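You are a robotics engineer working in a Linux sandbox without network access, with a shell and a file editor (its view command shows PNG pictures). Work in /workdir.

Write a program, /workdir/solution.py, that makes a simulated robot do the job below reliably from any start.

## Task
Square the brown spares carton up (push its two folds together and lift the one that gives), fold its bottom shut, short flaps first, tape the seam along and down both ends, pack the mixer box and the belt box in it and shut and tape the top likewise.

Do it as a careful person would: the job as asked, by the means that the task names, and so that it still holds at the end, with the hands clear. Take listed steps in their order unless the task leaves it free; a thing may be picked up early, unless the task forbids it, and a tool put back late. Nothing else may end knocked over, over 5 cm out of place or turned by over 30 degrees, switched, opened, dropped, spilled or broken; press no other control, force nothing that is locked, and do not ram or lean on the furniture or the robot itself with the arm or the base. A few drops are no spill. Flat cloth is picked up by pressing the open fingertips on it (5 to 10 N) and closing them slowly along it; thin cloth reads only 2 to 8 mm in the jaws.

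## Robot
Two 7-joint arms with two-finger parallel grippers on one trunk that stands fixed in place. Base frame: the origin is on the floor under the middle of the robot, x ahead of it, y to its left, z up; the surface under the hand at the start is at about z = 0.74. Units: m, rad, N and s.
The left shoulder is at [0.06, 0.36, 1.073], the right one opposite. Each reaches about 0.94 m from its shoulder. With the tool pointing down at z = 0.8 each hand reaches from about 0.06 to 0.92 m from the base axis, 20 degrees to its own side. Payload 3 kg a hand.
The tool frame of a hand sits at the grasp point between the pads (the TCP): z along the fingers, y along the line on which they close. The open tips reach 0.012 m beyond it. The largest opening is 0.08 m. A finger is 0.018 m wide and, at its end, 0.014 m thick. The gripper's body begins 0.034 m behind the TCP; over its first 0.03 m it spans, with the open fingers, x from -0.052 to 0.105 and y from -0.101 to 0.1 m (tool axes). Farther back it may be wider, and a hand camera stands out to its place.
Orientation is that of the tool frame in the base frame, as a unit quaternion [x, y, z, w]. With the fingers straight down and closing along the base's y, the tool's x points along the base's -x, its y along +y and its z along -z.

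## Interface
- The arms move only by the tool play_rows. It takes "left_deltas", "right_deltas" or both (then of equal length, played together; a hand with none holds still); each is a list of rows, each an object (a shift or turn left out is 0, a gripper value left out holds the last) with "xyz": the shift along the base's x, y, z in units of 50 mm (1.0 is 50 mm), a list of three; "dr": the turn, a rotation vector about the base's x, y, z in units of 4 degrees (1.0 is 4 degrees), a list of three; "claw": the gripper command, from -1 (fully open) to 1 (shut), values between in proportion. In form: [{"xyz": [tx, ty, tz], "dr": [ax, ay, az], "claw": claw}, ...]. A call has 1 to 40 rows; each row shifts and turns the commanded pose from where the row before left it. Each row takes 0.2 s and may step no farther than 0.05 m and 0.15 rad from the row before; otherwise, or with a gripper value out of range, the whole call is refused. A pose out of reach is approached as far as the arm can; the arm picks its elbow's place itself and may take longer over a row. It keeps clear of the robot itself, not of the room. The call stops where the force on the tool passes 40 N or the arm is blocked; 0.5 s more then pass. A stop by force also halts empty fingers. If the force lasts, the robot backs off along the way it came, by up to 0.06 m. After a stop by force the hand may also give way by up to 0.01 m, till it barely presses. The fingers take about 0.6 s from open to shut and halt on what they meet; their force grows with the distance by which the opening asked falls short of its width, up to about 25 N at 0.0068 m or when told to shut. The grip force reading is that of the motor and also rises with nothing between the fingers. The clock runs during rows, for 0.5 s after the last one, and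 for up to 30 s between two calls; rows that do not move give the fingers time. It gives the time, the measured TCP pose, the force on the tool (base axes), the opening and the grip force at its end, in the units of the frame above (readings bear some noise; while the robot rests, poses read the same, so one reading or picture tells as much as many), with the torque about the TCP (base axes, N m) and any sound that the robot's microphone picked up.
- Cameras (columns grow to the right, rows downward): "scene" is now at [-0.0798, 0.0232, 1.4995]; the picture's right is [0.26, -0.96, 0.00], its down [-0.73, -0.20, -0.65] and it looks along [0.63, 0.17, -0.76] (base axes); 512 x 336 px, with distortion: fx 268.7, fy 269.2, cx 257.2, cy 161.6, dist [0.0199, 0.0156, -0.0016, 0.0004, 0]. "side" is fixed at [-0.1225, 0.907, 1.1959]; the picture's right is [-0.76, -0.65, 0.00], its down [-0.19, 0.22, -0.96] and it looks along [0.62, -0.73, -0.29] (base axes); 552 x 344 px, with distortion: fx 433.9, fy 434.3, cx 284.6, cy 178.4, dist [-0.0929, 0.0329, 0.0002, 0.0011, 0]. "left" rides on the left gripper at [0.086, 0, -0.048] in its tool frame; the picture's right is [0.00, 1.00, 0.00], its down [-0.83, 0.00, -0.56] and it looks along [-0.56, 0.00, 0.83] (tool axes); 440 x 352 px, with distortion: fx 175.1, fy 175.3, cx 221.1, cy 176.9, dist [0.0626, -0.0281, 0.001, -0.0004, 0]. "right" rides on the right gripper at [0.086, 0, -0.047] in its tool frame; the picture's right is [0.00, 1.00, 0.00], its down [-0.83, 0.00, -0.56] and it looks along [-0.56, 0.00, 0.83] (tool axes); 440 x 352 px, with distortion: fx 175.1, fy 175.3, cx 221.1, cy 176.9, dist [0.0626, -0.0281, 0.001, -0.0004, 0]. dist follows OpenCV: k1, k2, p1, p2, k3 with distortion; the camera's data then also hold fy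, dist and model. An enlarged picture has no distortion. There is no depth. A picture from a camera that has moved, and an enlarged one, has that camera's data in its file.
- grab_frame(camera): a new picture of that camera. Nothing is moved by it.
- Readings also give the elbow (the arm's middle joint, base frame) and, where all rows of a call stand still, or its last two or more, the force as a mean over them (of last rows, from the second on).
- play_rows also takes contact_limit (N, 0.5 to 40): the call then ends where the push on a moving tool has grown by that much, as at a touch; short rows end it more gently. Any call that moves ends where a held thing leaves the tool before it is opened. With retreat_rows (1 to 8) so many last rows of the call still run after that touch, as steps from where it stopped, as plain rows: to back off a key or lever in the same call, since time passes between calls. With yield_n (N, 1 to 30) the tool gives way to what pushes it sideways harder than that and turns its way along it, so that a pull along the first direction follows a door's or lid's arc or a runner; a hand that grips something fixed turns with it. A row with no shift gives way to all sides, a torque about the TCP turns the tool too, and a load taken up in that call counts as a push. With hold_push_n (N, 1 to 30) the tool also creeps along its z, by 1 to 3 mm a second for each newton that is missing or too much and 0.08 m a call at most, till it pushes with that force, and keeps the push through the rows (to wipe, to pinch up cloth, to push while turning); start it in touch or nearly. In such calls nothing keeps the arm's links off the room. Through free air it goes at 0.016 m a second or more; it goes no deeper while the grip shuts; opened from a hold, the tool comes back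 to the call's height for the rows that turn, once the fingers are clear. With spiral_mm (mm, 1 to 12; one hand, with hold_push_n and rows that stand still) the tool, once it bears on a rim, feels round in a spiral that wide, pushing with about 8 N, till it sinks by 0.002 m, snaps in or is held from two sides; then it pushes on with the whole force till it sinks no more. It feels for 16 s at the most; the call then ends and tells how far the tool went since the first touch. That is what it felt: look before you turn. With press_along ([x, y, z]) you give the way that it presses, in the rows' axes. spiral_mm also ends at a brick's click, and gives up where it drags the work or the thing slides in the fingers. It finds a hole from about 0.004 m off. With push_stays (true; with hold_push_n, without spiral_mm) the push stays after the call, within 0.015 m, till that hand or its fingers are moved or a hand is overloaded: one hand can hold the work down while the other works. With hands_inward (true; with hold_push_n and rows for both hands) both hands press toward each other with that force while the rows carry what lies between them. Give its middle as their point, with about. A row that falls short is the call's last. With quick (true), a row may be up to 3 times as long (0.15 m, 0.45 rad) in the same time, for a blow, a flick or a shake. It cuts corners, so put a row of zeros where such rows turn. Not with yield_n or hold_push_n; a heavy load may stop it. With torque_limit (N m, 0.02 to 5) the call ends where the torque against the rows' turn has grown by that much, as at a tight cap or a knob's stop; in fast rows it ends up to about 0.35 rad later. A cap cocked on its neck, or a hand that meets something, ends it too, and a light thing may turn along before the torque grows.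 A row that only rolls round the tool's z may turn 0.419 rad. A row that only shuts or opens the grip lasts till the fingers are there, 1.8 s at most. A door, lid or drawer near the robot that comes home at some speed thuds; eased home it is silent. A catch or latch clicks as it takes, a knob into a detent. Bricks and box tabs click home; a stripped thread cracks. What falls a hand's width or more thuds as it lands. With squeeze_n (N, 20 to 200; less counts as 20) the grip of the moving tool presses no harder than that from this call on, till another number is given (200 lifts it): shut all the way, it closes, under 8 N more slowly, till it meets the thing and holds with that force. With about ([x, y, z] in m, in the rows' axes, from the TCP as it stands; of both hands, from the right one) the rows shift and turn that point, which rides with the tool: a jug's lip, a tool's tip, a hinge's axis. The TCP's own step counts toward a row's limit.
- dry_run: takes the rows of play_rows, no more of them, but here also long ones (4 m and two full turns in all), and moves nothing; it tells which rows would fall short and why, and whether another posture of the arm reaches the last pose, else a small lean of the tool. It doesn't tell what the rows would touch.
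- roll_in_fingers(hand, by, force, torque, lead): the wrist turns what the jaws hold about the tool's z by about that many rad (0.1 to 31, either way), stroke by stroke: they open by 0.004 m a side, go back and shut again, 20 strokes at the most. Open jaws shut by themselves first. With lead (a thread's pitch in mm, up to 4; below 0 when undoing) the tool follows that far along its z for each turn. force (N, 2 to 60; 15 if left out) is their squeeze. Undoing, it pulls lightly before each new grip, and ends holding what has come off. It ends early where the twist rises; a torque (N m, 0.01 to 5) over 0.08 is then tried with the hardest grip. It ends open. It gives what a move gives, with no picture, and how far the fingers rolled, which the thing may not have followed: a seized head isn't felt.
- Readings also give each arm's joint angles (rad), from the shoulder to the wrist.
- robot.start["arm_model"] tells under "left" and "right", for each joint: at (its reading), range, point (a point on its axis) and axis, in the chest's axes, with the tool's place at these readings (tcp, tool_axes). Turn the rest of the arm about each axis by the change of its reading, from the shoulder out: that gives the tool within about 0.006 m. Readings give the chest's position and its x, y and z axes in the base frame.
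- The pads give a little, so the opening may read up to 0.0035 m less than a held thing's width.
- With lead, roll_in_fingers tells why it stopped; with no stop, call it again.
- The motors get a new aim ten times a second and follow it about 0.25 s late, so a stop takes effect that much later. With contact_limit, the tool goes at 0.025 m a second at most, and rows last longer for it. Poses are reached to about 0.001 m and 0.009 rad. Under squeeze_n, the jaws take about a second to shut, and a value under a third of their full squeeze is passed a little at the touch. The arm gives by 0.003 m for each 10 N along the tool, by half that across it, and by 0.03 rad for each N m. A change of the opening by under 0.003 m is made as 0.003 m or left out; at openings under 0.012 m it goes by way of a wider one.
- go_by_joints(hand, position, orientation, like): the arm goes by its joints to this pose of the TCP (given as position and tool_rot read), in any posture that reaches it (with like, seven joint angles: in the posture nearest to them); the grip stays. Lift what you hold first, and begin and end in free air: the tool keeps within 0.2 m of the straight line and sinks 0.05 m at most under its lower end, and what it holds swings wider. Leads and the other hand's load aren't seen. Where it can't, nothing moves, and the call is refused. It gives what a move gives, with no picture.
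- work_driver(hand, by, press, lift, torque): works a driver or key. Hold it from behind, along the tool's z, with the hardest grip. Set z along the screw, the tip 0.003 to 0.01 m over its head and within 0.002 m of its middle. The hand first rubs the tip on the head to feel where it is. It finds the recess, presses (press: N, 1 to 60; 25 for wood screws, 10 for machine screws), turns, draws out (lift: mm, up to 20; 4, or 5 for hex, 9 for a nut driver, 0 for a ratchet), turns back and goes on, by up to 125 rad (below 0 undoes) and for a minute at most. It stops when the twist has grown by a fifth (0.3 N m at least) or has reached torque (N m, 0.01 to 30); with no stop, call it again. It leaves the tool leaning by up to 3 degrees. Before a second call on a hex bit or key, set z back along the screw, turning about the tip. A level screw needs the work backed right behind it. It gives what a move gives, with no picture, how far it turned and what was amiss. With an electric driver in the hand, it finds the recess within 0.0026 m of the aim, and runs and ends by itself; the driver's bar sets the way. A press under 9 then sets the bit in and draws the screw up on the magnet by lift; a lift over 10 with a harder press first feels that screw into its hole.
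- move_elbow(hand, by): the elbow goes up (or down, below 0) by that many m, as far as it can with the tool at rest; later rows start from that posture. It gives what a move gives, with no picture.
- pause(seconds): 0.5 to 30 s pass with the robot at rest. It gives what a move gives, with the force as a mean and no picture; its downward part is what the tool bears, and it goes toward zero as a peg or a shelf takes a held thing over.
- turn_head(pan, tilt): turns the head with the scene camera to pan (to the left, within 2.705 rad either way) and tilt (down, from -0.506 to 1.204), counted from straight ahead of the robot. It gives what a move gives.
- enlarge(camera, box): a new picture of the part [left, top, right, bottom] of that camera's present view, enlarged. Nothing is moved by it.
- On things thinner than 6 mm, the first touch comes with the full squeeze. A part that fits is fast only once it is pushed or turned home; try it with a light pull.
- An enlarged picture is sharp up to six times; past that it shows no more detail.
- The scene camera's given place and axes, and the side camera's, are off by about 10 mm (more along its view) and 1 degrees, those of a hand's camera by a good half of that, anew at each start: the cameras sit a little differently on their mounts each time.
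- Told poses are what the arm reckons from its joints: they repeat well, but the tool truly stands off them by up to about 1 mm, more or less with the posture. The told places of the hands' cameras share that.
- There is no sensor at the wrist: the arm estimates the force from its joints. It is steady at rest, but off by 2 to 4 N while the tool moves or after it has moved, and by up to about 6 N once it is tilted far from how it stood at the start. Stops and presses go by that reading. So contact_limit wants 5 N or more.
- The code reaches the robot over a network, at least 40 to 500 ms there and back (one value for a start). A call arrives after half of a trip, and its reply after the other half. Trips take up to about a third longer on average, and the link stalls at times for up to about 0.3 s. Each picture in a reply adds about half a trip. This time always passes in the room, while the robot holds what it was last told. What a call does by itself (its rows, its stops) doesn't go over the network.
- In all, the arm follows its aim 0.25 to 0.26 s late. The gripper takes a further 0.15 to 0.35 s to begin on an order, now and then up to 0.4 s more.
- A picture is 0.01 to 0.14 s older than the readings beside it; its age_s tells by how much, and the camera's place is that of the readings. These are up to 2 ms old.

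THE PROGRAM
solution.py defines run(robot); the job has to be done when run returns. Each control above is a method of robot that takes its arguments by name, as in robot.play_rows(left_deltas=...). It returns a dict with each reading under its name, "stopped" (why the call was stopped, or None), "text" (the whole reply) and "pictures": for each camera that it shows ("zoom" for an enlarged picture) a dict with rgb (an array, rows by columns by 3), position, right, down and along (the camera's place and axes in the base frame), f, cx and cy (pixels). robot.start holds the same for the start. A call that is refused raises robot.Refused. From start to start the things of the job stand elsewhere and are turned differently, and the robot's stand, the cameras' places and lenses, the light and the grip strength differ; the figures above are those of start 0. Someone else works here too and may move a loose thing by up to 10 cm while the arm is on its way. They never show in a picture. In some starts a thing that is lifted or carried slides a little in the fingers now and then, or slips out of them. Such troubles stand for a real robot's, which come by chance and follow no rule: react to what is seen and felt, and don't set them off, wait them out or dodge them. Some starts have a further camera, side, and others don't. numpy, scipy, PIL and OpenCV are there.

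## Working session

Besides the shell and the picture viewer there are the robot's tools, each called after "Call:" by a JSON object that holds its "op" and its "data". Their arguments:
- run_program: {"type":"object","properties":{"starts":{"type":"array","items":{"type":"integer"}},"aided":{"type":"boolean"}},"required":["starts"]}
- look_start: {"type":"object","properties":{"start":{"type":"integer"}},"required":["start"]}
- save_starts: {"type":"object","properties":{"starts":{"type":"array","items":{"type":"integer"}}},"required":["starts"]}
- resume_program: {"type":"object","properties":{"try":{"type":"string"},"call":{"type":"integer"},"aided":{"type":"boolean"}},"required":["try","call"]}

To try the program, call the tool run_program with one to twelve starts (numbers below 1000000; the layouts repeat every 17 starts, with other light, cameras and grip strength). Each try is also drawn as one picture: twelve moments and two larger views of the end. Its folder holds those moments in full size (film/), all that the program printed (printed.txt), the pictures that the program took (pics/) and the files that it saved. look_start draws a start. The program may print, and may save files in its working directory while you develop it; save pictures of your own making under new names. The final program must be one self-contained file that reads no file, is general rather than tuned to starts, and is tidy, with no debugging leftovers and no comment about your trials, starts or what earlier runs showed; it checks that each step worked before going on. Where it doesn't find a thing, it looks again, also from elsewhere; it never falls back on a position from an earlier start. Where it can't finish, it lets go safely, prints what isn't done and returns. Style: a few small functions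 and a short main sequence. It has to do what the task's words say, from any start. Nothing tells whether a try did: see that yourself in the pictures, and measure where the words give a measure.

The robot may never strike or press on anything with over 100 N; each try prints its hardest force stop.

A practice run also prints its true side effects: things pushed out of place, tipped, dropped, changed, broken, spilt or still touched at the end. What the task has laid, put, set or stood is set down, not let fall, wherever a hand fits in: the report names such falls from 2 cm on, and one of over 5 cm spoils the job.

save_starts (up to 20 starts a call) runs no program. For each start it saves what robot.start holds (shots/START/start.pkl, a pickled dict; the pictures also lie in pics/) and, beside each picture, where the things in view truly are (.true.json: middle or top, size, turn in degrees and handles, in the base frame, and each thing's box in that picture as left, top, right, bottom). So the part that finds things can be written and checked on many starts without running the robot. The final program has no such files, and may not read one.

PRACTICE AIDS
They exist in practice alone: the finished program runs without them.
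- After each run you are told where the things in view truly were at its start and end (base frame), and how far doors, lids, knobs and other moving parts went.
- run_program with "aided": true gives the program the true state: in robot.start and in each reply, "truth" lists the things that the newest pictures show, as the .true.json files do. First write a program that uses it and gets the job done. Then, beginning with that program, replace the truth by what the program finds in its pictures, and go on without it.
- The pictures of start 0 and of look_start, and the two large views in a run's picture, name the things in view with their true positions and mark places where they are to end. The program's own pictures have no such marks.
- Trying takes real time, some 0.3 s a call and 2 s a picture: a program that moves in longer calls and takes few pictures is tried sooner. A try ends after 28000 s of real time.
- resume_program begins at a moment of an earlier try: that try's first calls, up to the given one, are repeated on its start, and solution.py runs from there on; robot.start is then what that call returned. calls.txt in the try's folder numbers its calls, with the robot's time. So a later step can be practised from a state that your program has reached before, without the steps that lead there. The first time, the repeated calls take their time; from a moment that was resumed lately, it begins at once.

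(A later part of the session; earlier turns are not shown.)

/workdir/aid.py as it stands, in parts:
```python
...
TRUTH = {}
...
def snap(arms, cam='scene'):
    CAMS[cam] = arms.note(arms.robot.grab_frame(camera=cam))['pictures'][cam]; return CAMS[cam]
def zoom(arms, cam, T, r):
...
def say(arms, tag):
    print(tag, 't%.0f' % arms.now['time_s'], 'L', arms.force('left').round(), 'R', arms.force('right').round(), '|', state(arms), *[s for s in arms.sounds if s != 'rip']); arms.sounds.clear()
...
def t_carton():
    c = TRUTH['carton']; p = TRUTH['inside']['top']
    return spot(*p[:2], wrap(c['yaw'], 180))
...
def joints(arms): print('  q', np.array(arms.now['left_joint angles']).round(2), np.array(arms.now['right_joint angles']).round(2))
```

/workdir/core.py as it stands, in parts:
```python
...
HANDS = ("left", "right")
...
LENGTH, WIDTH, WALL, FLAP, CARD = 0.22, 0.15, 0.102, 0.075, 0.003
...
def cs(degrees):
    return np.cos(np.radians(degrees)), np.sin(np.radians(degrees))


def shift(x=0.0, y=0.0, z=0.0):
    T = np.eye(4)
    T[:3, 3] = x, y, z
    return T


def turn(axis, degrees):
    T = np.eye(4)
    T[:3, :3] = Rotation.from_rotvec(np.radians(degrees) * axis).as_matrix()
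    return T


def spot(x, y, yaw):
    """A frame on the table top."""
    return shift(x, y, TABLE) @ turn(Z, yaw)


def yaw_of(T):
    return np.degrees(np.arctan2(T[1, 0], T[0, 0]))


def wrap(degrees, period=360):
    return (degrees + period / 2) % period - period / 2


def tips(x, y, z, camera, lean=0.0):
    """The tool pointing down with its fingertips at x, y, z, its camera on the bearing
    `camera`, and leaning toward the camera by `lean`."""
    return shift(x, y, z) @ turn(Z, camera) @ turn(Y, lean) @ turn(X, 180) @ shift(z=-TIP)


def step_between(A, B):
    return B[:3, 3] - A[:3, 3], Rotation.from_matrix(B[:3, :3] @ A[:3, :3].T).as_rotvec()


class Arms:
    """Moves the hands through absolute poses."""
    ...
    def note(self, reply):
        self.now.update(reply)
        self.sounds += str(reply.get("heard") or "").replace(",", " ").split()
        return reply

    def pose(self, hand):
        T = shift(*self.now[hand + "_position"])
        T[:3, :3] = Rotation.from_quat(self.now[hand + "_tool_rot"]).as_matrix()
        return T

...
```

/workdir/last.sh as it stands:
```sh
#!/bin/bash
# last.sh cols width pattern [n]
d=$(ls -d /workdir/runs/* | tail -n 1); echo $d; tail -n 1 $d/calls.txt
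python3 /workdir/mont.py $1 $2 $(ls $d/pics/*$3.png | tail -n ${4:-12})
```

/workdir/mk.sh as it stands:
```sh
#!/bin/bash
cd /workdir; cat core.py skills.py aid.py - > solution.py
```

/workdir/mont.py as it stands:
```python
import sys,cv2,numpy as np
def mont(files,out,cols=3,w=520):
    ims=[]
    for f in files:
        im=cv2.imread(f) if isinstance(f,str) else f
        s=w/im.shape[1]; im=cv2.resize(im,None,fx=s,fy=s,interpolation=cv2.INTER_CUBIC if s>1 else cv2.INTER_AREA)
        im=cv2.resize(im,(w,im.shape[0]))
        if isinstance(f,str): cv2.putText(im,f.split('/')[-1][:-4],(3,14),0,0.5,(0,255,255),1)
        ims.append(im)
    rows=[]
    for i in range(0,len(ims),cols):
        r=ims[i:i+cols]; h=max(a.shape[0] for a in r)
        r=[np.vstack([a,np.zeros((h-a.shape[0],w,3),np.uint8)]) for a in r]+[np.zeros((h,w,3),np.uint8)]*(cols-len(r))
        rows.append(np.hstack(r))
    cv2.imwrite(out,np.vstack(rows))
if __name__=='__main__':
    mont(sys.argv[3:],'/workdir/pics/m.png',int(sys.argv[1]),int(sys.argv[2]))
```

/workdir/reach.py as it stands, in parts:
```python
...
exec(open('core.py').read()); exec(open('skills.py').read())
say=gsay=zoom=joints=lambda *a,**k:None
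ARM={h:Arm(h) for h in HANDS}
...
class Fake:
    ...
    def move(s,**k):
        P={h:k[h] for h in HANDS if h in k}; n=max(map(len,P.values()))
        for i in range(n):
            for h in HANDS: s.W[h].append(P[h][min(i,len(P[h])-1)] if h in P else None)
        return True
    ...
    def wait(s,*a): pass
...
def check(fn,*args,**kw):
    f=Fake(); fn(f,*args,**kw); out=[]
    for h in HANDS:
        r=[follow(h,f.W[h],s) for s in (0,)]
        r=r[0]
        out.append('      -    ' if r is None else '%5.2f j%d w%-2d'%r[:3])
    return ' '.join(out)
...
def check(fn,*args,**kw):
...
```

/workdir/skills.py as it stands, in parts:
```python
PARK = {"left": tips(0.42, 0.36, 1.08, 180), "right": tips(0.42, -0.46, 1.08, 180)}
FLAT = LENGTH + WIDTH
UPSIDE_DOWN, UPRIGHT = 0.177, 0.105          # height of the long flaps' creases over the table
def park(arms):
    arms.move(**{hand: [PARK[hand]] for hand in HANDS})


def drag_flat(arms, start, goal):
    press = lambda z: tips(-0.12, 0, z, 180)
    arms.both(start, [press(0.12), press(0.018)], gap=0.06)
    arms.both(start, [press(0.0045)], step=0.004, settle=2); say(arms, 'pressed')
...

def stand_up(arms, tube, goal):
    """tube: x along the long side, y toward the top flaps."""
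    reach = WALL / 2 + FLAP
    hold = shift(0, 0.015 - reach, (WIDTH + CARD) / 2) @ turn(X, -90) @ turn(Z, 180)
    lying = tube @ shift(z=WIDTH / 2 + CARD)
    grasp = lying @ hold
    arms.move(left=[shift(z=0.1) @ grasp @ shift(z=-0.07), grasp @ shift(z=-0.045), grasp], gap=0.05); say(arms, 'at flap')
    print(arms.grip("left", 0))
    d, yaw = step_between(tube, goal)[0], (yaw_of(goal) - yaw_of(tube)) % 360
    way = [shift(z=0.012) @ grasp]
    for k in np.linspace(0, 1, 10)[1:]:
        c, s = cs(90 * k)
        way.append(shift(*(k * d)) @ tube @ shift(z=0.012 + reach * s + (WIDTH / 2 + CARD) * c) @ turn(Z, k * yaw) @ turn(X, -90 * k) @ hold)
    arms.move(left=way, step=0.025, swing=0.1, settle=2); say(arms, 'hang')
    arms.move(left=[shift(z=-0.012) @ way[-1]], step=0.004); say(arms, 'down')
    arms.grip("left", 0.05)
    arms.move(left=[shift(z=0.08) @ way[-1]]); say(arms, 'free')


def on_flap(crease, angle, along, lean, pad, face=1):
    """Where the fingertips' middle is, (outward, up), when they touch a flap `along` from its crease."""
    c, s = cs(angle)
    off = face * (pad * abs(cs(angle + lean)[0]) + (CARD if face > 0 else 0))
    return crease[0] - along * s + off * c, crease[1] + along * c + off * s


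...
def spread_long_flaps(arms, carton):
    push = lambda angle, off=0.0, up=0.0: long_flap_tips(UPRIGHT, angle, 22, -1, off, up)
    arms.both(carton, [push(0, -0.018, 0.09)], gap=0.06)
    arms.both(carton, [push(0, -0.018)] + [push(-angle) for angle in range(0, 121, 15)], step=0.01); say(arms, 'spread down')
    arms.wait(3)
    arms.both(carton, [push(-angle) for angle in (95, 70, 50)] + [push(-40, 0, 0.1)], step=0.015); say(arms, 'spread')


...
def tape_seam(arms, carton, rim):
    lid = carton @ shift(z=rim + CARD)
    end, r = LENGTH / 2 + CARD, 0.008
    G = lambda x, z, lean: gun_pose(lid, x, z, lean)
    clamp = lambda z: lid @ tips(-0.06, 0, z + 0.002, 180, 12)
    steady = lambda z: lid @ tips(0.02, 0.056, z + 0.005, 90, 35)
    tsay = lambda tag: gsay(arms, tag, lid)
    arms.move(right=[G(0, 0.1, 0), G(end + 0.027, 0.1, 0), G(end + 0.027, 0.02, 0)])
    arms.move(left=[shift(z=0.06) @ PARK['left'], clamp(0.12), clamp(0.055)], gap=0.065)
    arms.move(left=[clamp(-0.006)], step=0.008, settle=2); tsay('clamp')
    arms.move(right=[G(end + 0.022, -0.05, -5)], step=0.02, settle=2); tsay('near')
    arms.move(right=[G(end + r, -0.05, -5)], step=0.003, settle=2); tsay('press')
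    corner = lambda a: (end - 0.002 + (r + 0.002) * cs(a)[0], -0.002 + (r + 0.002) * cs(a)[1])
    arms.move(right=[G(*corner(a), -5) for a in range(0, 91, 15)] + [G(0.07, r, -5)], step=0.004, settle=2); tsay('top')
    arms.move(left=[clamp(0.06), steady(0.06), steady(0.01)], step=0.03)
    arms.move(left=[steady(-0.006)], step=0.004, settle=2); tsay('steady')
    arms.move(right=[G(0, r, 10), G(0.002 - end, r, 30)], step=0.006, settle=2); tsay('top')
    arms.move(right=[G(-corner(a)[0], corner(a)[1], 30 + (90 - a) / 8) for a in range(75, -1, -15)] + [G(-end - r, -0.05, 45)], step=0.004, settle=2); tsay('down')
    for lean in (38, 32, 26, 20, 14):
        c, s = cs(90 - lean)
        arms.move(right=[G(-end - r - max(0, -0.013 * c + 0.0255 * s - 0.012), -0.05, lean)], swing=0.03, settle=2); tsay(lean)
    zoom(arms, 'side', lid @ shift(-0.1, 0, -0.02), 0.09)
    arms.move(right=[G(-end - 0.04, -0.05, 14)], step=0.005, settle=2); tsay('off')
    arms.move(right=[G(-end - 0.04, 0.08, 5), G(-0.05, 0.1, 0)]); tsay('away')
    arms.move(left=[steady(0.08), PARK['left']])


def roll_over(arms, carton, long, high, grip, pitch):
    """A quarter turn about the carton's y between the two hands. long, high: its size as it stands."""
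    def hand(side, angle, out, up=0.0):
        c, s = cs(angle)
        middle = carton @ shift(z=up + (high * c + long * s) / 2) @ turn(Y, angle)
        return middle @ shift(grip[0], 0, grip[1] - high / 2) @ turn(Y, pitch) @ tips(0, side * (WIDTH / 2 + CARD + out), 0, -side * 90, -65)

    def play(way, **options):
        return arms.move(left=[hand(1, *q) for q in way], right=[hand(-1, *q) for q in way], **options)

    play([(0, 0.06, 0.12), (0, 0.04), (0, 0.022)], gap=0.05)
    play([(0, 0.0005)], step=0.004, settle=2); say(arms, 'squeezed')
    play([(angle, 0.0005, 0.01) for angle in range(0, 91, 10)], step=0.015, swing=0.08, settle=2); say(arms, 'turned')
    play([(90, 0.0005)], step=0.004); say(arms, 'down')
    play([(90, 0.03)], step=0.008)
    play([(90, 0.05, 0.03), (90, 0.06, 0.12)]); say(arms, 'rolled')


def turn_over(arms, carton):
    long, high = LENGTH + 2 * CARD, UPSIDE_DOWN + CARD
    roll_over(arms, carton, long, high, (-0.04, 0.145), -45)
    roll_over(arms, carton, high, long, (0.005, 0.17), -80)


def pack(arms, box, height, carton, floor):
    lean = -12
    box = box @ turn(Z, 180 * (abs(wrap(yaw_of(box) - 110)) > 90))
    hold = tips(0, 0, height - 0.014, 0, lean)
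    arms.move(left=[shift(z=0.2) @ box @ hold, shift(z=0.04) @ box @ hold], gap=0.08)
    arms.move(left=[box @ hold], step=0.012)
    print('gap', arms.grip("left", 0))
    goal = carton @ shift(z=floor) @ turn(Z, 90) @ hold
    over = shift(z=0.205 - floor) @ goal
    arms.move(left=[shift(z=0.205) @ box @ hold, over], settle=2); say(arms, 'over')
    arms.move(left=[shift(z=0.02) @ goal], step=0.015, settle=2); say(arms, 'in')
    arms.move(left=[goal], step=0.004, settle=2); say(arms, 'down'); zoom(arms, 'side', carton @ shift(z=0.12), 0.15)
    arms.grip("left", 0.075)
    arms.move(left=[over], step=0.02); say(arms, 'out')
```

View /workdir/pics/m.png

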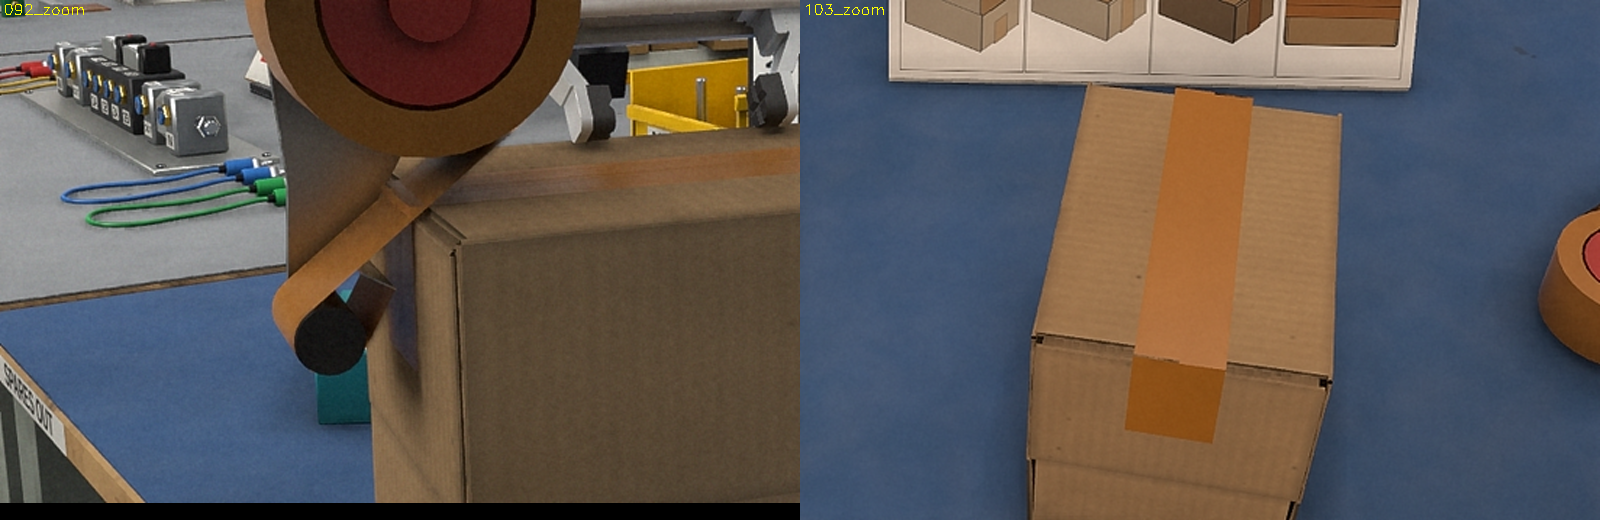

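```bash
cd /workdir
python3 - <<'E'
s=open('skills.py').read()
s=s.replace("for lean in (38, 32, 26, 20, 14):","for lean in (38, 32):").replace("G(-end - 0.04, -0.05, 14)","G(-end - 0.04, -0.05, 32)").replace("    zoom(arms, 'side', lid @ shift(-0.1, 0, -0.02), 0.09)\n","")
s=s.replace('''PARK = {"left": tips(0.42, 0.36, 1.08, 180), "right": tips(0.42, -0.46, 1.08, 180)}''','''PARK = {"left": tips(0.5, 0.24, 1.08, 180), "right": tips(0.5, -0.44, 1.08, 180)}
POSTURE = {"left": [-0.14, -0.2, -0.12, 2.3, 0.0, 1.0, -0.25], "right": [-0.1, -0.2, -0.08, 2.3, 0.0, 1.0, -0.18]}''')
s=s.replace('''    arms.move(**{hand: [PARK[hand]] for hand in HANDS})
''','''    arms.move(**{hand: [PARK[hand]] for hand in HANDS})
    for hand in HANDS:
        if np.abs(np.subtract(arms.now[hand + "_joint angles"], POSTURE[hand])).max() > 0.35:
            arms.note(arms.robot.go_by_joints(hand=hand, position=list(PARK[hand][:3, 3]), orientation=[0, 1, 0, 0], like=POSTURE[hand]))
            arms.aim[hand] = PARK[hand]
''')
s=s.replace("range(0, 121, 15)], step=0.01); say(arms, 'spread down')","range(0, 106, 15)], step=0.01); say(arms, 'spread down')").replace("for angle in (95, 70, 50)]","for angle in (80, 55, 35)]").replace("push(-40, 0, 0.1)","push(-25, 0, 0.1)")
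open('skills.py','w').write(s)
E
./mk.sh <<'E'
def run(robot):
    arms=Arms(robot); snap(arms,'side'); snap(arms); C=t_carton(); joints(arms)
    try:
        park(arms); joints(arms); say(arms,'parked')
        turn_over(arms,C); joints(arms); park(arms); joints(arms); snap(arms); C=t_carton(); print(C[:3,3],yaw_of(C))
        spread_long_flaps(arms,C); park(arms); zoom(arms,'scene',C@shift(z=0.1),0.15); say(arms,'end')
    except Trouble as e: print(e); return
E
```

```text
(no output)
```

Call:
{"op": "resume_program", "data": {"try": "035_start1", "call": 72, "aided": true}}

```text
start 1: the program ran to its end; ended at 320 s after 22 calls; force stops 1, the hardest at 50 N; side effects: sc carton back bottom is still touched; sc carton front bottom is still touched; picture: runs/036_start1/film.png
truly, at the start (base frame, m): brown spares carton middle [0.585, -0.035, 0.742], turned -90.0 degrees; mixer box middle [0.559, 0.243, 0.759], turned 63.0 degrees; brown spares carton inside top [0.54, -0.035, 0.818], turned -90.0 degrees; belt box middle [0.736, 0.246, 0.757], turned 80.0 degrees; brown spares carton back wall middle [0.585, -0.185, 0.751], turned to 178.0 degrees (shut 90.0, open 0.0); brown spares carton back top flap middle [0.674, -0.185, 0.751], turned to 0.0 degrees (shut 90.0, open 0.0); brown spares carton right wall middle [0.585, -0.22, 0.744], turned to 2.0 degrees (shut 90.0, open 0.0); brown spares carton right top flap middle [0.67, -0.22, 0.744], turned to -0.0 degrees (shut 90.0, open 0.0); brown spares carton back bottom flap middle [0.496, -0.185, 0.751], turned to 0.0 degrees (shut 90.0, open 0.0); brown spares carton front top flap middle [0.674, -0.035, 0.742], turned to 0.0 degrees (shut 90.0, open 0.0); brown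 spares carton left wall middle [0.585, 0.0, 0.748], turned to 2.0 degrees (shut 90.0, open 0.0); brown spares carton right bottom flap middle [0.5, -0.22, 0.744], turned to -0.0 degrees (shut 90.0, open 0.0); brown spares carton left top flap middle [0.67, 0.0, 0.748], turned to 0.0 degrees (shut 90.0, open 0.0); brown spares carton front bottom flap middle [0.496, -0.035, 0.742], turned to 0.0 degrees (shut 90.0, open 0.0); brown spares carton left bottom flap middle [0.5, 0.0, 0.748], turned to 0.0 degrees (shut 90.0, open 0.0); red tape gun middle [0.619, -0.436, 0.769], turned 10.0 degrees
truly, at the end (base frame, m): brown spares carton middle [0.483, -0.172, 0.866], turned -9.0 degrees; mixer box middle [0.559, 0.243, 0.759], turned 63.0 degrees; brown spares carton inside top [0.495, -0.096, 0.911], turned -9.0 degrees; belt box middle [0.736, 0.246, 0.757], turned 80.0 degrees; brown spares carton back bottom flap middle [0.504, -0.058, 0.917], turned to 90.1 degrees (shut 90.0, open 0.0); brown spares carton front bottom flap middle [0.489, -0.134, 0.917], turned to 90.2 degrees (shut 90.0, open 0.0); brown spares carton back wall middle [0.51, -0.02, 0.866], turned to 90.9 degrees (shut 90.0, open 0.0); brown spares carton left bottom flap middle [0.424, -0.084, 0.913], turned to 89.9 degrees (shut 90.0, open 0.0); brown spares carton left wall middle [0.386, -0.078, 0.866], turned to 89.1 degrees (shut 90.0, open 0.0); brown spares carton right wall middle [0.607, -0.114, 0.866], turned to 89.1 degrees (shut 90.0, open 0.0); brown spares carton front top flap middle [0.483, -0.171, 0.778], turned to 0.9 degrees (shut 90.0, open 0.0); brown spares carton back top flap middle [0.51, -0.021, 0.778], turned to 0.4 degrees (shut 90.0, open 0.0); brown spares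 carton left top flap middle [0.386, -0.078, 0.782], turned to 0.0 degrees (shut 90.0, open 0.0); brown spares carton right top flap middle [0.607, -0.114, 0.781], turned to 0.1 degrees (shut 90.0, open 0.0); red tape gun middle [0.62, -0.437, 0.769], turned 10.0 degrees
truly, parts that move: brown spares carton back wall turns from 90 (shut) to 0 (open) degrees: 178 at the start, 90.9 to 178 on the way, 90.9 at the end; brown spares carton back top flap turns from 90 (shut) to 0 (open) degrees: 0 at the start, 0 to 2.2 on the way, 0.4 at the end; brown spares carton right wall turns from 90 (shut) to 0 (open) degrees: 2 at the start, 2 to 89.1 on the way, 89.1 at the end; brown spares carton right top flap turns from 90 (shut) to 0 (open) degrees: -0 at the start, -0 to 0.1 on the way, 0.1 at the end; brown spares carton back bottom flap turns from 90 (shut) to 0 (open) degrees: 0 at the start, 0 to 90.3 on the way, 90.1 at the end; brown spares carton front top flap turns from 90 (shut) to 0 (open) degrees: 0 at the start, 0 to 1.1 on the way, 0.9 at the end; brown spares carton left wall turns from 90 (shut) to 0 (open) degrees: 2 at the start, 2 to 89.1 on the way, 89.1 at the end; brown spares carton right bottom flap turns from 90 (shut) to 0 (open) degrees: -0 at the start, -0 to 90.9 on the way, 90.8 at the end
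  q [-2.34  0.79  2.46  2.57 -0.49  1.28  0.43] [ 0.15 -0.6  -0.37  2.56 -0.23  1.15 -0.08]
  q [-0.06 -0.3   0.3   2.33  0.1   1.11  0.19] [ 0.22 -0.35 -0.37  2.36 -0.14  1.11 -0.07]
parked t265 L [ 1.  1. -1.] R [ 1. -0.  0.] | Bb=90 Bt=1 fbf=90 lbf=90 lw=89 [0.541, -0.181, 0.866] y-9 t90
squeezed t273 L [3. 9. 1.] R [ 2. -8.  0.] | Bb=90 Bt=1 fbf=90 lbf=90 lw=89 [0.541, -0.181, 0.866] y-9 t90
turned t280 L [ 1.  7. -1.] R [ 0. -7. -0.] | Bb=90 fbf=90 lbf=90 lw=89 [0.514, -0.176, 0.866] y-9 t90
down t281 L [0. 9. 3.] R [-0. -9.  2.] | Bb=90 fbf=90 lbf=90 lw=89 [0.514, -0.176, 0.867] y-9 t90
rolled t285 L [-1.  1. -2.] R [ 2. -0. -1.] | Bb=90 fbf=90 lbf=90 lw=89 [0.514, -0.176, 0.866] y-9 t90
squeezed t292 L [1. 8. 1.] R [ 4. -6.  2.] | Bb=90 fbf=90 lbf=90 lw=89 [0.513, -0.177, 0.866] y-10 t90
turned t299 L [1. 8. 0.] R [ 0. -6. -0.] | Bb=90 fbf=90 lbf=89 lw=89 [0.482, -0.171, 0.866] y-9 t90
down t301 L [1. 6. 0.] R [-0. -6.  1.] | Bb=90 fbf=90 lbf=89 lw=89 [0.482, -0.172, 0.866] y-9 t90
rolled t304 L [-1.  1.  1.] R [1. 0. 0.] | Bb=90 fbf=90 lbf=89 lw=89 [0.482, -0.172, 0.866] y-9 t90
  q [0.14 0.56 0.16 1.8  1.21 1.19 1.06] [ 0.51  0.35 -0.67  2.21  1.39  1.43  0.84]
  q [-0.04 -0.3   0.29  2.33  0.1   1.1   0.19] [-0.16 -0.32 -0.02  2.36 -0.    1.1  -0.18]
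[ 0.495 -0.096  0.74 ] -9.0
0
left_joint angles: [0.3, 0.295, 0.401, 2.155, 0.415, 0.56, -1.389]
left_elbow: [0.2081, 0.2809, 1.353]
right_position: [0.4873, -0.1498, 0.9334]
right_tool_rot: [-0.637, 0.747, 0.123, 0.146]
right_force: [-2.6, -2.6, 6.6]
right_wrist_torque: [0.04, 0.15, 0.07]
right_finger_gap: 0.0601
right_finger_force: 0.7
right_joint angles: [0.459, -0.033, -0.033, 2.56, 0.705, 0.501, -1.593]
right_elbow: [0.1259, -0.331, 1.3921]
left joints allow a turn about the tool's z of: [3.142, -3.665]
right joints allow a turn about the tool's z of: [3.665, -1.92]
chest position: [-0.0002, -0.0001, 1.0731]
chest axes: [[1.0, 0.0, 0.0004], [0.0, 1.0, 0.0001], [-0.0004, -0.0001, 1.0]]
head pan, tilt: [0.033, 0.815]
stops so far: 1, the hardest at 50 N
stopped in row 10 (right hand): the force on the tool passed its limit at 50 N (the readings are from after the stop); the commanded pose is now the measured one
stopped in row 10 (right hand): the force on the tool passed its limit at 50 N (the readings are from after the stop); the commanded pose is now the measured one
```

View /workdir/runs/036_start1/film.png

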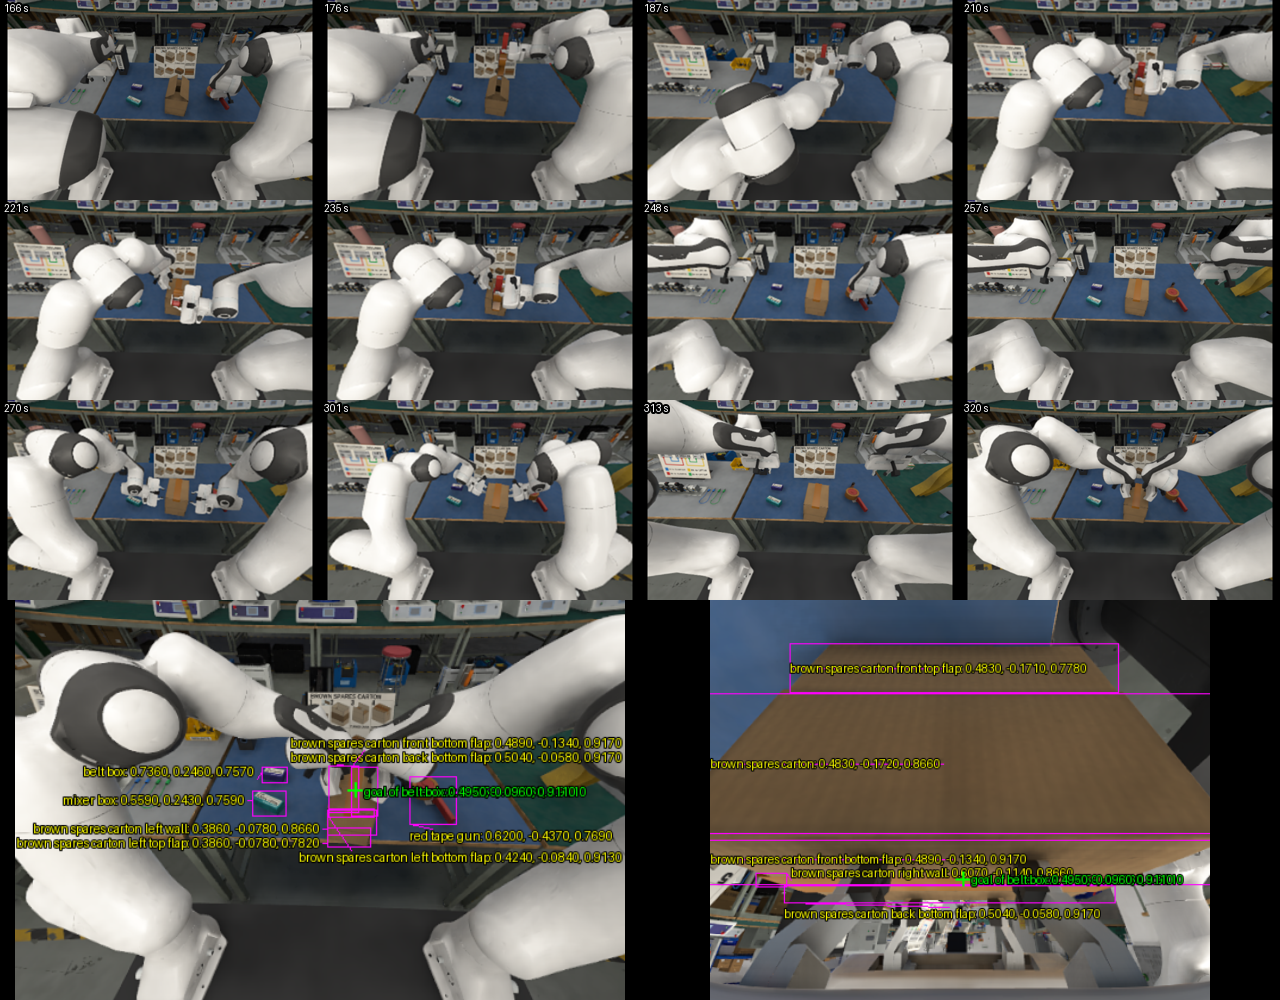

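```bash
cd /workdir; tail -n 23 runs/036_start1/calls.txt | tr '\n' ';'
```

```text
72 255.5 s enlarge;73 256.1 s grab_frame;74 256.7 s grab_frame;75 259.3 s play_rows;76 265.0 s go_by_joints;77 270.5 s play_rows;78 272.9 s play_rows;79 279.8 s play_rows;80 281.3 s play_rows;81 283.0 s play_rows;82 284.7 s play_rows;83 290.0 s play_rows;84 292.4 s play_rows;85 299.4 s play_rows;86 300.9 s play_rows;87 302.6 s play_rows;88 304.5 s play_rows;89 308.7 s play_rows;90 310.2 s go_by_joints;91 312.4 s go_by_joints;92 312.8 s grab_frame;93 316.8 s play_rows;94 319.6 s play_rows;
```

```bash
cd /workdir; ./mk.sh <<'E'
def run(robot):
    arms=Arms(robot); snap(arms,'side'); snap(arms); C=t_carton(); carton=C
    long, high, grip, pitch = 0.226,0.18,(-0.04,0.145),-45
    def hand(side, angle, out, up=0.0):
        c, s = cs(angle)
        middle = carton @ shift(z=up + (high * c + long * s) / 2) @ turn(Y, angle)
        return middle @ shift(grip[0], 0, grip[1] - high / 2) @ turn(Y, pitch) @ tips(0, side * (WIDTH / 2 + CARD + out), 0, -side * 90, -65)
    def play(way, **options):
        return arms.move(left=[hand(1, *q) for q in way], right=[hand(-1, *q) for q in way], **options)
    play([(0,0.0005)],step=0.004,settle=2); say(arms,'sq'); zoom(arms,'scene',C@shift(z=0.15),0.13); zoom(arms,'side',C@shift(z=0.15),0.15)
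    for a in (0,10,20,30):
        play([(a,0.0005,0.01)],step=0.015,swing=0.08,settle=2); say(arms,a); print(arms.pose('left')[:3,3],arms.pose('right')[:3,3])
    zoom(arms,'scene',C@shift(z=0.15),0.13); zoom(arms,'side',C@shift(z=0.15),0.15)
E
```

```text
(no output)
```

Call:
{"op": "resume_program", "data": {"try": "036_start1", "call": 77, "aided": true}}

```text
start 1: the program ran to its end; ended at 284 s after 11 calls; force stops 0; side effects: sc carton is still touched; sc carton back is still touched; picture: runs/037_start1/film.png
truly, at the start (base frame, m): brown spares carton middle [0.585, -0.035, 0.742], turned -90.0 degrees; mixer box middle [0.559, 0.243, 0.759], turned 63.0 degrees; brown spares carton inside top [0.54, -0.035, 0.818], turned -90.0 degrees; belt box middle [0.736, 0.246, 0.757], turned 80.0 degrees; brown spares carton back wall middle [0.585, -0.185, 0.751], turned to 178.0 degrees (shut 90.0, open 0.0); brown spares carton back top flap middle [0.674, -0.185, 0.751], turned to 0.0 degrees (shut 90.0, open 0.0); brown spares carton right wall middle [0.585, -0.22, 0.744], turned to 2.0 degrees (shut 90.0, open 0.0); brown spares carton right top flap middle [0.67, -0.22, 0.744], turned to -0.0 degrees (shut 90.0, open 0.0); brown spares carton back bottom flap middle [0.496, -0.185, 0.751], turned to 0.0 degrees (shut 90.0, open 0.0); brown spares carton front top flap middle [0.674, -0.035, 0.742], turned to 0.0 degrees (shut 90.0, open 0.0); brown spares carton left wall middle [0.585, 0.0, 0.748], turned to 2.0 degrees (shut 90.0, open 0.0); brown spares carton right bottom flap middle [0.5, -0.22, 0.744], turned to -0.0 degrees (shut 90.0, open 0.0); brown spares carton left top flap middle [0.67, 0.0, 0.748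], turned to 0.0 degrees (shut 90.0, open 0.0); brown spares carton front bottom flap middle [0.496, -0.035, 0.742], turned to 0.0 degrees (shut 90.0, open 0.0); brown spares carton left bottom flap middle [0.5, 0.0, 0.748], turned to 0.0 degrees (shut 90.0, open 0.0); red tape gun middle [0.619, -0.436, 0.769], turned 10.0 degrees
truly, at the end (base frame, m): brown spares carton middle [0.551, -0.181, 0.888], turned -8.0 degrees; mixer box middle [0.559, 0.243, 0.759], turned 63.0 degrees; brown spares carton inside top [0.573, -0.107, 0.932], turned -8.0 degrees; belt box middle [0.736, 0.246, 0.757], turned 80.0 degrees; brown spares carton back bottom flap middle [0.582, -0.07, 0.938], turned to 90.2 degrees (shut 90.0, open 0.0); brown spares carton front bottom flap middle [0.568, -0.146, 0.937], turned to 90.3 degrees (shut 90.0, open 0.0); brown spares carton back wall middle [0.576, -0.03, 0.889], turned to 90.9 degrees (shut 90.0, open 0.0); brown spares carton left bottom flap middle [0.503, -0.098, 0.951], turned to 90.0 degrees (shut 90.0, open 0.0); brown spares carton left wall middle [0.456, -0.089, 0.915], turned to 89.1 degrees (shut 90.0, open 0.0); brown spares carton back top flap middle [0.555, -0.026, 0.803], turned to 0.9 degrees (shut 90.0, open 0.0); brown spares carton front top flap middle [0.53, -0.177, 0.802], turned to 0.7 degrees (shut 90.0, open 0.0); brown spares carton right wall middle [0.671, -0.121, 0.862], turned to 89.1 degrees (shut 90.0, open 0.0); brown spares carton left top flap middle [0.436, -0.086, 0.832], turned to -0.0 degrees (shut 90.0, open 0.0); brown spares carton right top flap middle [0.651, -0.118, 0.78], turned to 0.0 degrees (shut 90.0, open 0.0); red tape gun middle [0.62, -0.437, 0.769], turned 10.0 degrees
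truly, parts that move: brown spares carton back wall turns from 90 (shut) to 0 (open) degrees: 178 at the start, 90.9 to 178 on the way, 90.9 at the end; brown spares carton back top flap turns from 90 (shut) to 0 (open) degrees: 0 at the start, 0 to 1.9 on the way, 0.9 at the end; brown spares carton right wall turns from 90 (shut) to 0 (open) degrees: 2 at the start, 2 to 89.1 on the way, 89.1 at the end; brown spares carton right top flap turns from 90 (shut) to 0 (open) degrees: -0 at the start, -0 to -0 on the way, 0 at the end; brown spares carton back bottom flap turns from 90 (shut) to 0 (open) degrees: 0 at the start, 0 to 90.3 on the way, 90.2 at the end; brown spares carton front top flap turns from 90 (shut) to 0 (open) degrees: 0 at the start, 0 to 0.9 on the way, 0.7 at the end; brown spares carton left wall turns from 90 (shut) to 0 (open) degrees: 2 at the start, 2 to 89.1 on the way, 89.1 at the end; brown spares carton right bottom flap turns from 90 (shut) to 0 (open) degrees: -0 at the start, -0 to -0 on the way, -0 at the end
sq t274 L [ 1. 10. -0.] R [ 0. -8.  1.] | Bb=90 Bt=1 fbf=90 lbf=90 lw=89 [0.542, -0.18, 0.866] y-9 t90
0 t277 L [ 0.  9. -0.] R [ 2. -9.  0.] | Bb=90 fbf=90 lbf=90 lw=89 [0.547, -0.18, 0.866] y-9 t90
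[ 0.525 -0.005  0.898] [ 0.496 -0.19   0.898]
10 t279 L [ 0. 10.  0.] R [ 1. -8. -1.] | Bb=90 fbf=90 lbf=90 lw=89 [0.546, -0.181, 0.866] y-9 t90
[ 0.536 -0.008  0.923] [ 0.506 -0.192  0.923]
20 t280 L [0. 8. 0.] R [ 0. -8. -0.] | Bb=90 fbf=90 lbf=90 lw=89 [0.548, -0.181, 0.877] y-9 t90
[ 0.548 -0.009  0.943] [ 0.518 -0.194  0.943]
30 t282 L [ 2.  7. -0.] R [ 0. -7.  0.] | Bb=90 fbf=90 lbf=90 lw=89 [0.551, -0.181, 0.888] y-8 t89
[ 0.56  -0.012  0.957] [ 0.531 -0.196  0.957]
```

```bash
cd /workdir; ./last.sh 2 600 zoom
```

```text
/workdir/runs/037_start1
88 283.3 s enlarge
```

View /workdir/pics/m.png

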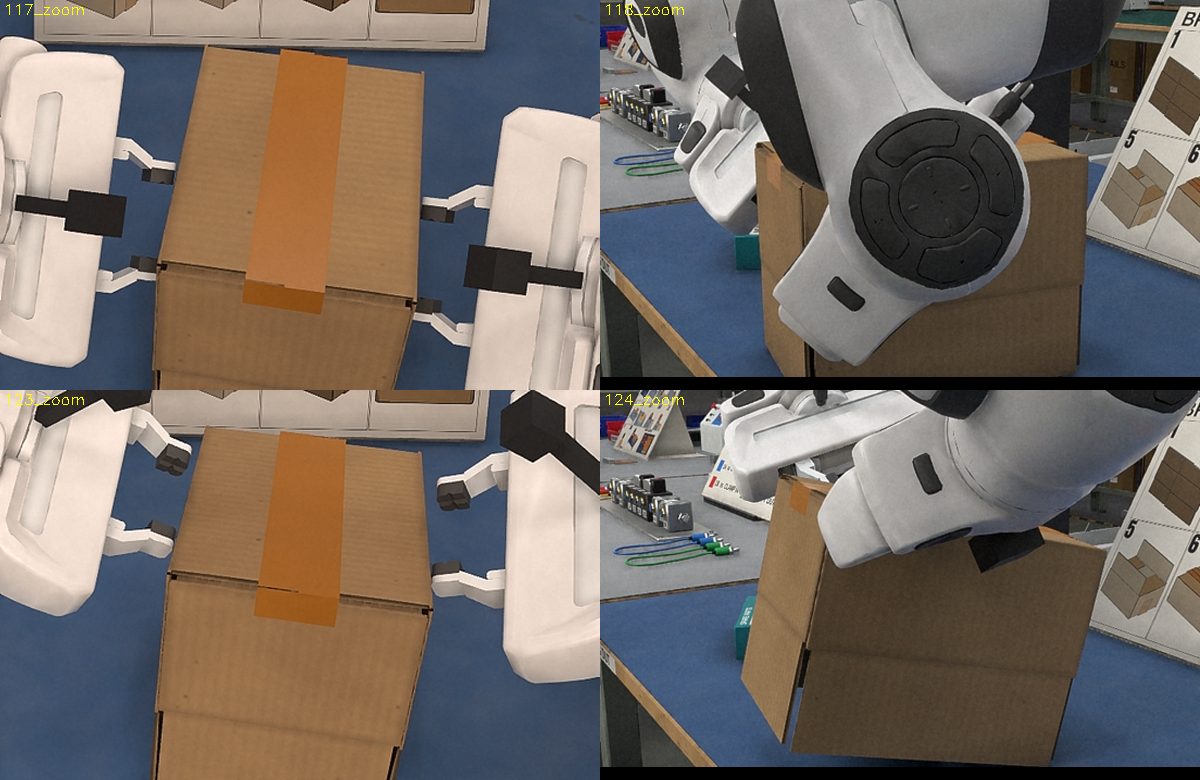

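```bash
cd /workdir; ./mk.sh <<'E'
def run(robot):
    arms=Arms(robot); snap(arms,'side'); snap(arms)
    def play(way, lean, pitch, **options):
        hand=lambda side,out,up: C @ shift(0,0,0.125+up) @ turn(Y,pitch) @ tips(0, side * (WIDTH / 2 + CARD + out+0.009*cs(lean)[0]), 0, -side * 90, -lean)
        return arms.move(left=[hand(1, *q) for q in way], right=[hand(-1, *q) for q in way], **options)
    for lean,pitch,out in ((65,0,-0.003),(65,0,-0.007),(65,-45,-0.003),(90,0,-0.003),(80,0,-0.003)):
        C=t_carton()
        play([(0.02,0)],lean,pitch); play([(out,0)],lean,pitch,step=0.004,settle=2); say(arms,'sq %s %s %s'%(lean,pitch,out))
        play([(out,0.015)],lean,pitch,step=0.005); say(arms,'  up')
        arms.wait(2); snap(arms); say(arms,'  later')
        play([(out,0),(0.02,0)],lean,pitch,step=0.005)
E
```

```text
(no output)
```

Call:
{"op": "resume_program", "data": {"try": "036_start1", "call": 77, "aided": true}}

```text
start 1: the program ran to its end; ended at 333 s after 32 calls; force stops 0; side effects: none; picture: runs/038_start1/film.png
truly, at the start (base frame, m): brown spares carton middle [0.585, -0.035, 0.742], turned -90.0 degrees; mixer box middle [0.559, 0.243, 0.759], turned 63.0 degrees; brown spares carton inside top [0.54, -0.035, 0.818], turned -90.0 degrees; belt box middle [0.736, 0.246, 0.757], turned 80.0 degrees; brown spares carton back wall middle [0.585, -0.185, 0.751], turned to 178.0 degrees (shut 90.0, open 0.0); brown spares carton back top flap middle [0.674, -0.185, 0.751], turned to 0.0 degrees (shut 90.0, open 0.0); brown spares carton right wall middle [0.585, -0.22, 0.744], turned to 2.0 degrees (shut 90.0, open 0.0); brown spares carton right top flap middle [0.67, -0.22, 0.744], turned to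 -0.0 degrees (shut 90.0, open 0.0); brown spares carton back bottom flap middle [0.496, -0.185, 0.751], turned to 0.0 degrees (shut 90.0, open 0.0); brown spares carton front top flap middle [0.674, -0.035, 0.742], turned to 0.0 degrees (shut 90.0, open 0.0); brown spares carton left wall middle [0.585, 0.0, 0.748], turned to 2.0 degrees (shut 90.0, open 0.0); brown spares carton right bottom flap middle [0.5, -0.22, 0.744], turned to -0.0 degrees (shut 90.0, open 0.0); brown spares carton left top flap middle [0.67, 0.0, 0.748], turned to 0.0 degrees (shut 90.0, open 0.0); brown spares carton front bottom flap middle [0.496, -0.035, 0.742], turned to 0.0 degrees (shut 90.0, open 0.0); brown spares carton left bottom flap middle [0.5, 0.0, 0.748], turned to 0.0 degrees (shut 90.0, open 0.0); red tape gun middle [0.619, -0.436, 0.769], turned 10.0 degrees
truly, at the end (base frame, m): brown spares carton middle [0.542, -0.18, 0.866], turned -9.0 degrees; mixer box middle [0.559, 0.243, 0.759], turned 63.0 degrees; brown spares carton inside top [0.554, -0.104, 0.911], turned -9.0 degrees; belt box middle [0.736, 0.246, 0.757], turned 80.0 degrees; brown spares carton back wall middle [0.569, -0.028, 0.866], turned to 90.9 degrees (shut 90.0, open 0.0); brown spares carton back bottom flap middle [0.563, -0.066, 0.917], turned to 89.9 degrees (shut 90.0, open 0.0); brown spares carton front bottom flap middle [0.548, -0.142, 0.917], turned to 90.2 degrees (shut 90.0, open 0.0); brown spares carton front top flap middle [0.542, -0.179, 0.778], turned to 0.4 degrees (shut 90.0, open 0.0); brown spares carton back top flap middle [0.569, -0.029, 0.778], turned to 1.1 degrees (shut 90.0, open 0.0); brown spares carton left bottom flap middle [0.483, -0.093, 0.913], turned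 to 89.9 degrees (shut 90.0, open 0.0); brown spares carton left wall middle [0.445, -0.086, 0.866], turned to 89.1 degrees (shut 90.0, open 0.0); brown spares carton right wall middle [0.666, -0.121, 0.866], turned to 89.1 degrees (shut 90.0, open 0.0); brown spares carton left top flap middle [0.445, -0.086, 0.782], turned to -0.0 degrees (shut 90.0, open 0.0); brown spares carton right top flap middle [0.666, -0.122, 0.782], turned to 0.0 degrees (shut 90.0, open 0.0); red tape gun middle [0.62, -0.437, 0.769], turned 10.0 degrees; leaflet middle [0.999, -0.11, 0.873], turned -90.0 degrees
truly, parts that move: brown spares carton back wall turns from 90 (shut) to 0 (open) degrees: 178 at the start, 90.9 to 178 on the way, 90.9 at the end; brown spares carton back top flap turns from 90 (shut) to 0 (open) degrees: 0 at the start, 0 to 1.9 on the way, 1.1 at the end; brown spares carton right wall turns from 90 (shut) to 0 (open) degrees: 2 at the start, 2 to 89.1 on the way, 89.1 at the end; brown spares carton right top flap turns from 90 (shut) to 0 (open) degrees: -0 at the start, -0 to -0 on the way, 0 at the end; brown spares carton back bottom flap turns from 90 (shut) to 0 (open) degrees: 0 at the start, 0 to 90.3 on the way, 89.9 at the end; brown spares carton front top flap turns from 90 (shut) to 0 (open) degrees: 0 at the start, 0 to 0.9 on the way, 0.4 at the end; brown spares carton left wall turns from 90 (shut) to 0 (open) degrees: 2 at the start, 2 to 89.1 on the way, 89.1 at the end; brown spares carton right bottom flap turns from 90 (shut) to 0 (open) degrees: -0 at the start, -0 to 90.8 on the way, 90.6 at the end
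sq 65 0 -0.003 t276 L [ 1.  9. -1.] R [ -0. -10.  -0.] | Bb=90 fbf=90 lbf=90 lw=89 rbf=90 [0.542, -0.181, 0.866] y-9 t90
  up t278 L [ 1.  9. -1.] R [-0. -8. -2.] | Bb=90 fbf=90 lbf=90 lw=89 rbf=90 [0.542, -0.181, 0.866] y-9 t90
  later t281 L [ 1. 10. -0.] R [-0. -9. -2.] | Bb=90 fbf=90 lbf=90 lw=89 rbf=90 [0.542, -0.181, 0.866] y-9 t90
sq 65 0 -0.007 t288 L [ 3. 16.  0.] R [ -0. -15.   1.] | Bb=90 fbf=90 lbf=90 lw=89 rbf=90 [0.542, -0.18, 0.866] y-9 t90
  up t290 L [ 3. 16. -2.] R [ -1. -16.  -1.] | Bb=90 fbf=90 lbf=90 lw=89 rbf=90 [0.542, -0.18, 0.866] y-9 t90
  later t293 L [ 3. 16. -2.] R [ -0. -16.  -1.] | Bb=90 fbf=90 lbf=90 lw=89 rbf=90 [0.542, -0.18, 0.866] y-9 t90
sq 65 -45 -0.003 t301 L [ 2. 11.  0.] R [ -1. -10.  -0.] | Bb=90 fbf=90 lbf=89 lw=89 rbf=90 [0.543, -0.179, 0.866] y-9 t90
  up t303 L [ 0.  8. -0.] R [ 2. -8. -1.] | Bb=90 fbf=90 lbf=89 lw=89 rbf=90 [0.543, -0.179, 0.866] y-9 t90
  later t306 L [ 0.  9. -1.] R [ 2. -8. -1.] | Bb=90 fbf=90 lbf=89 lw=89 rbf=90 [0.543, -0.179, 0.866] y-9 t90
sq 90 0 -0.003 t314 L [-0. 12.  0.] R [ -0. -11.   1.] | Bb=90 fbf=90 lbf=89 lw=89 rbf=90 [0.543, -0.18, 0.866] y-9 t90
  up t315 L [ 1. 10. -2.] R [  3. -11.  -2.] | Bb=90 fbf=90 lbf=89 lw=89 rbf=90 [0.543, -0.18, 0.881] y-9 t90
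  later t318 L [ 1. 10. -2.] R [  3. -11.  -2.] | Bb=90 fbf=90 lbf=89 lw=89 rbf=90 [0.543, -0.18, 0.881] y-9 t90
sq 80 0 -0.003 t325 L [-0. 11. -0.] R [  1. -10.   1.] | Bb=90 fbf=90 lbf=89 lw=89 rbf=90 [0.544, -0.18, 0.866] y-9 t90
  up t327 L [ 1. 10. -2.] R [  2. -10.  -1.] | Bb=90 fbf=90 lbf=89 lw=89 rbf=90 [0.544, -0.18, 0.881] y-9 t90
  later t330 L [ 0. 11. -2.] R [  2. -10.  -1.] | Bb=89 fbf=90 lbf=89 lw=89 rbf=90 [0.544, -0.18, 0.881] y-9 t90
```

```bash
cd /workdir
python3 - <<'E'
s=open('skills.py').read()
a=s.index('def stand_up'); b=s.index('def on_flap')
s=s[:a]+'''def swing_up(arms, hand, lying, long, high, goal):
    """Stands a lying carton on its far end by its upper near flap. lying: x along that flap's crease, y to the far end."""
    hold = shift(0, 0.016 - long / 2, (high - CARD) / 2) @ turn(X, -90) @ turn(Z, 180 * (hand == "left"))
    grasp = lying @ shift(z=high / 2) @ hold
    arms.move(**{hand: [shift(z=0.08) @ grasp @ shift(z=-0.06), grasp @ shift(z=-0.045), grasp]}, gap=0.05); say(arms, 'at flap')
    print(arms.grip(hand, 0))
    d, yaw = step_between(lying, goal)[0], wrap(yaw_of(goal) - yaw_of(lying))
    way = [shift(z=0.015) @ grasp]
    for k in np.linspace(0, 1, 10)[1:]:
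        c, s = cs(90 * k)
        way.append(shift(*(k * d)) @ lying @ shift(z=0.015 + (long * s + high * c) / 2) @ turn(Z, k * yaw) @ turn(X, -90 * k) @ hold)
    arms.move(**{hand: way}, step=0.025, swing=0.1, settle=2); say(arms, 'hang')
    arms.move(**{hand: [shift(z=-0.015) @ way[-1]]}, step=0.004); say(arms, 'down')
    arms.grip(hand, 0.05)
    arms.move(**{hand: [shift(z=0.08) @ way[-1]]}); say(arms, 'free')


def stand_up(arms, tube, goal):
    swing_up(arms, "left", tube, WALL + 2 * FLAP, WIDTH + 2 * CARD, goal)


'''+s[b:]
a=s.index('def roll_over'); b=s.index('def pack')
s=s[:a]+'''def turn_over(arms, carton, goal):
    """A quarter turn between the two hands, then another by a top flap."""
    long, high = LENGTH + 2 * CARD, UPSIDE_DOWN + CARD

    def hand(side, angle, out, up=0.0):
        c, s = cs(angle)
        middle = carton @ shift(z=up + (high * c + long * s) / 2) @ turn(Y, angle)
        return middle @ shift(-0.05, 0, 0.055) @ turn(Y, -40) @ tips(0, side * (WIDTH / 2 + CARD + out), 0, -side * 90, -87)

    def play(way, **options):
        return arms.move(left=[hand(1, *q) for q in way], right=[hand(-1, *q) for q in way], **options)

    play([(0, 0.06, 0.12), (0, 0.04), (0, 0.018)], gap=0.04)
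    play([(0, -0.003)], step=0.004, settle=2); say(arms, 'squeezed')
    play([(angle, -0.003, 0.01) for angle in range(0, 91, 10)], step=0.015, swing=0.08, settle=2); say(arms, 'turned')
    play([(90, -0.003)], step=0.004); say(arms, 'down')
    play([(90, 0.02)], step=0.008)
    play([(90, 0.05, 0.03), (90, 0.06, 0.12)]); say(arms, 'rolled')
    park(arms)
    swing_up(arms, "right", carton @ turn(Z, -90), high, long, goal @ turn(Z, -90))


'''+s[b:]
open('skills.py','w').write(s)
s=open('reach.py').read()
s=s.replace("say=gsay=","park=say=gsay=")
open('reach.py','w').write(s)
E
python3 - <<'E'
exec(open('reach.py').read())
for O in ((0.565,-0.07),(0.565,-0.14)):
    C=spot(*O,-10); print(check(turn_over,C,C), check(swing_up,'right',C@turn(Z,-90),0.18,0.226,C@turn(Z,-90)))
E
./mk.sh <<'E'
def run(robot):
    arms=Arms(robot); snap(arms,'side'); snap(arms); C=t_carton(); joints(arms)
    try:
        turn_over(arms,C,spot(0.565,-0.11,-10)); joints(arms); park(arms); joints(arms); snap(arms); C=t_carton(); print(C[:3,3],yaw_of(C))
        if TRUTH['inside']['top'][2]>0.8: return
        spread_long_flaps(arms,C); park(arms); zoom(arms,'scene',C@shift(z=0.1),0.15); say(arms,'end')
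    except Trouble as e: print(e); return
E
```

```text
0
0
 0.38 j7 w17 -3.17 j5 w30 d0.26      -       0.42 j4 w0 
0
0
 0.36 j7 w17 -3.31 j5 w30 d0.26      -       0.24 j4 w0 
```

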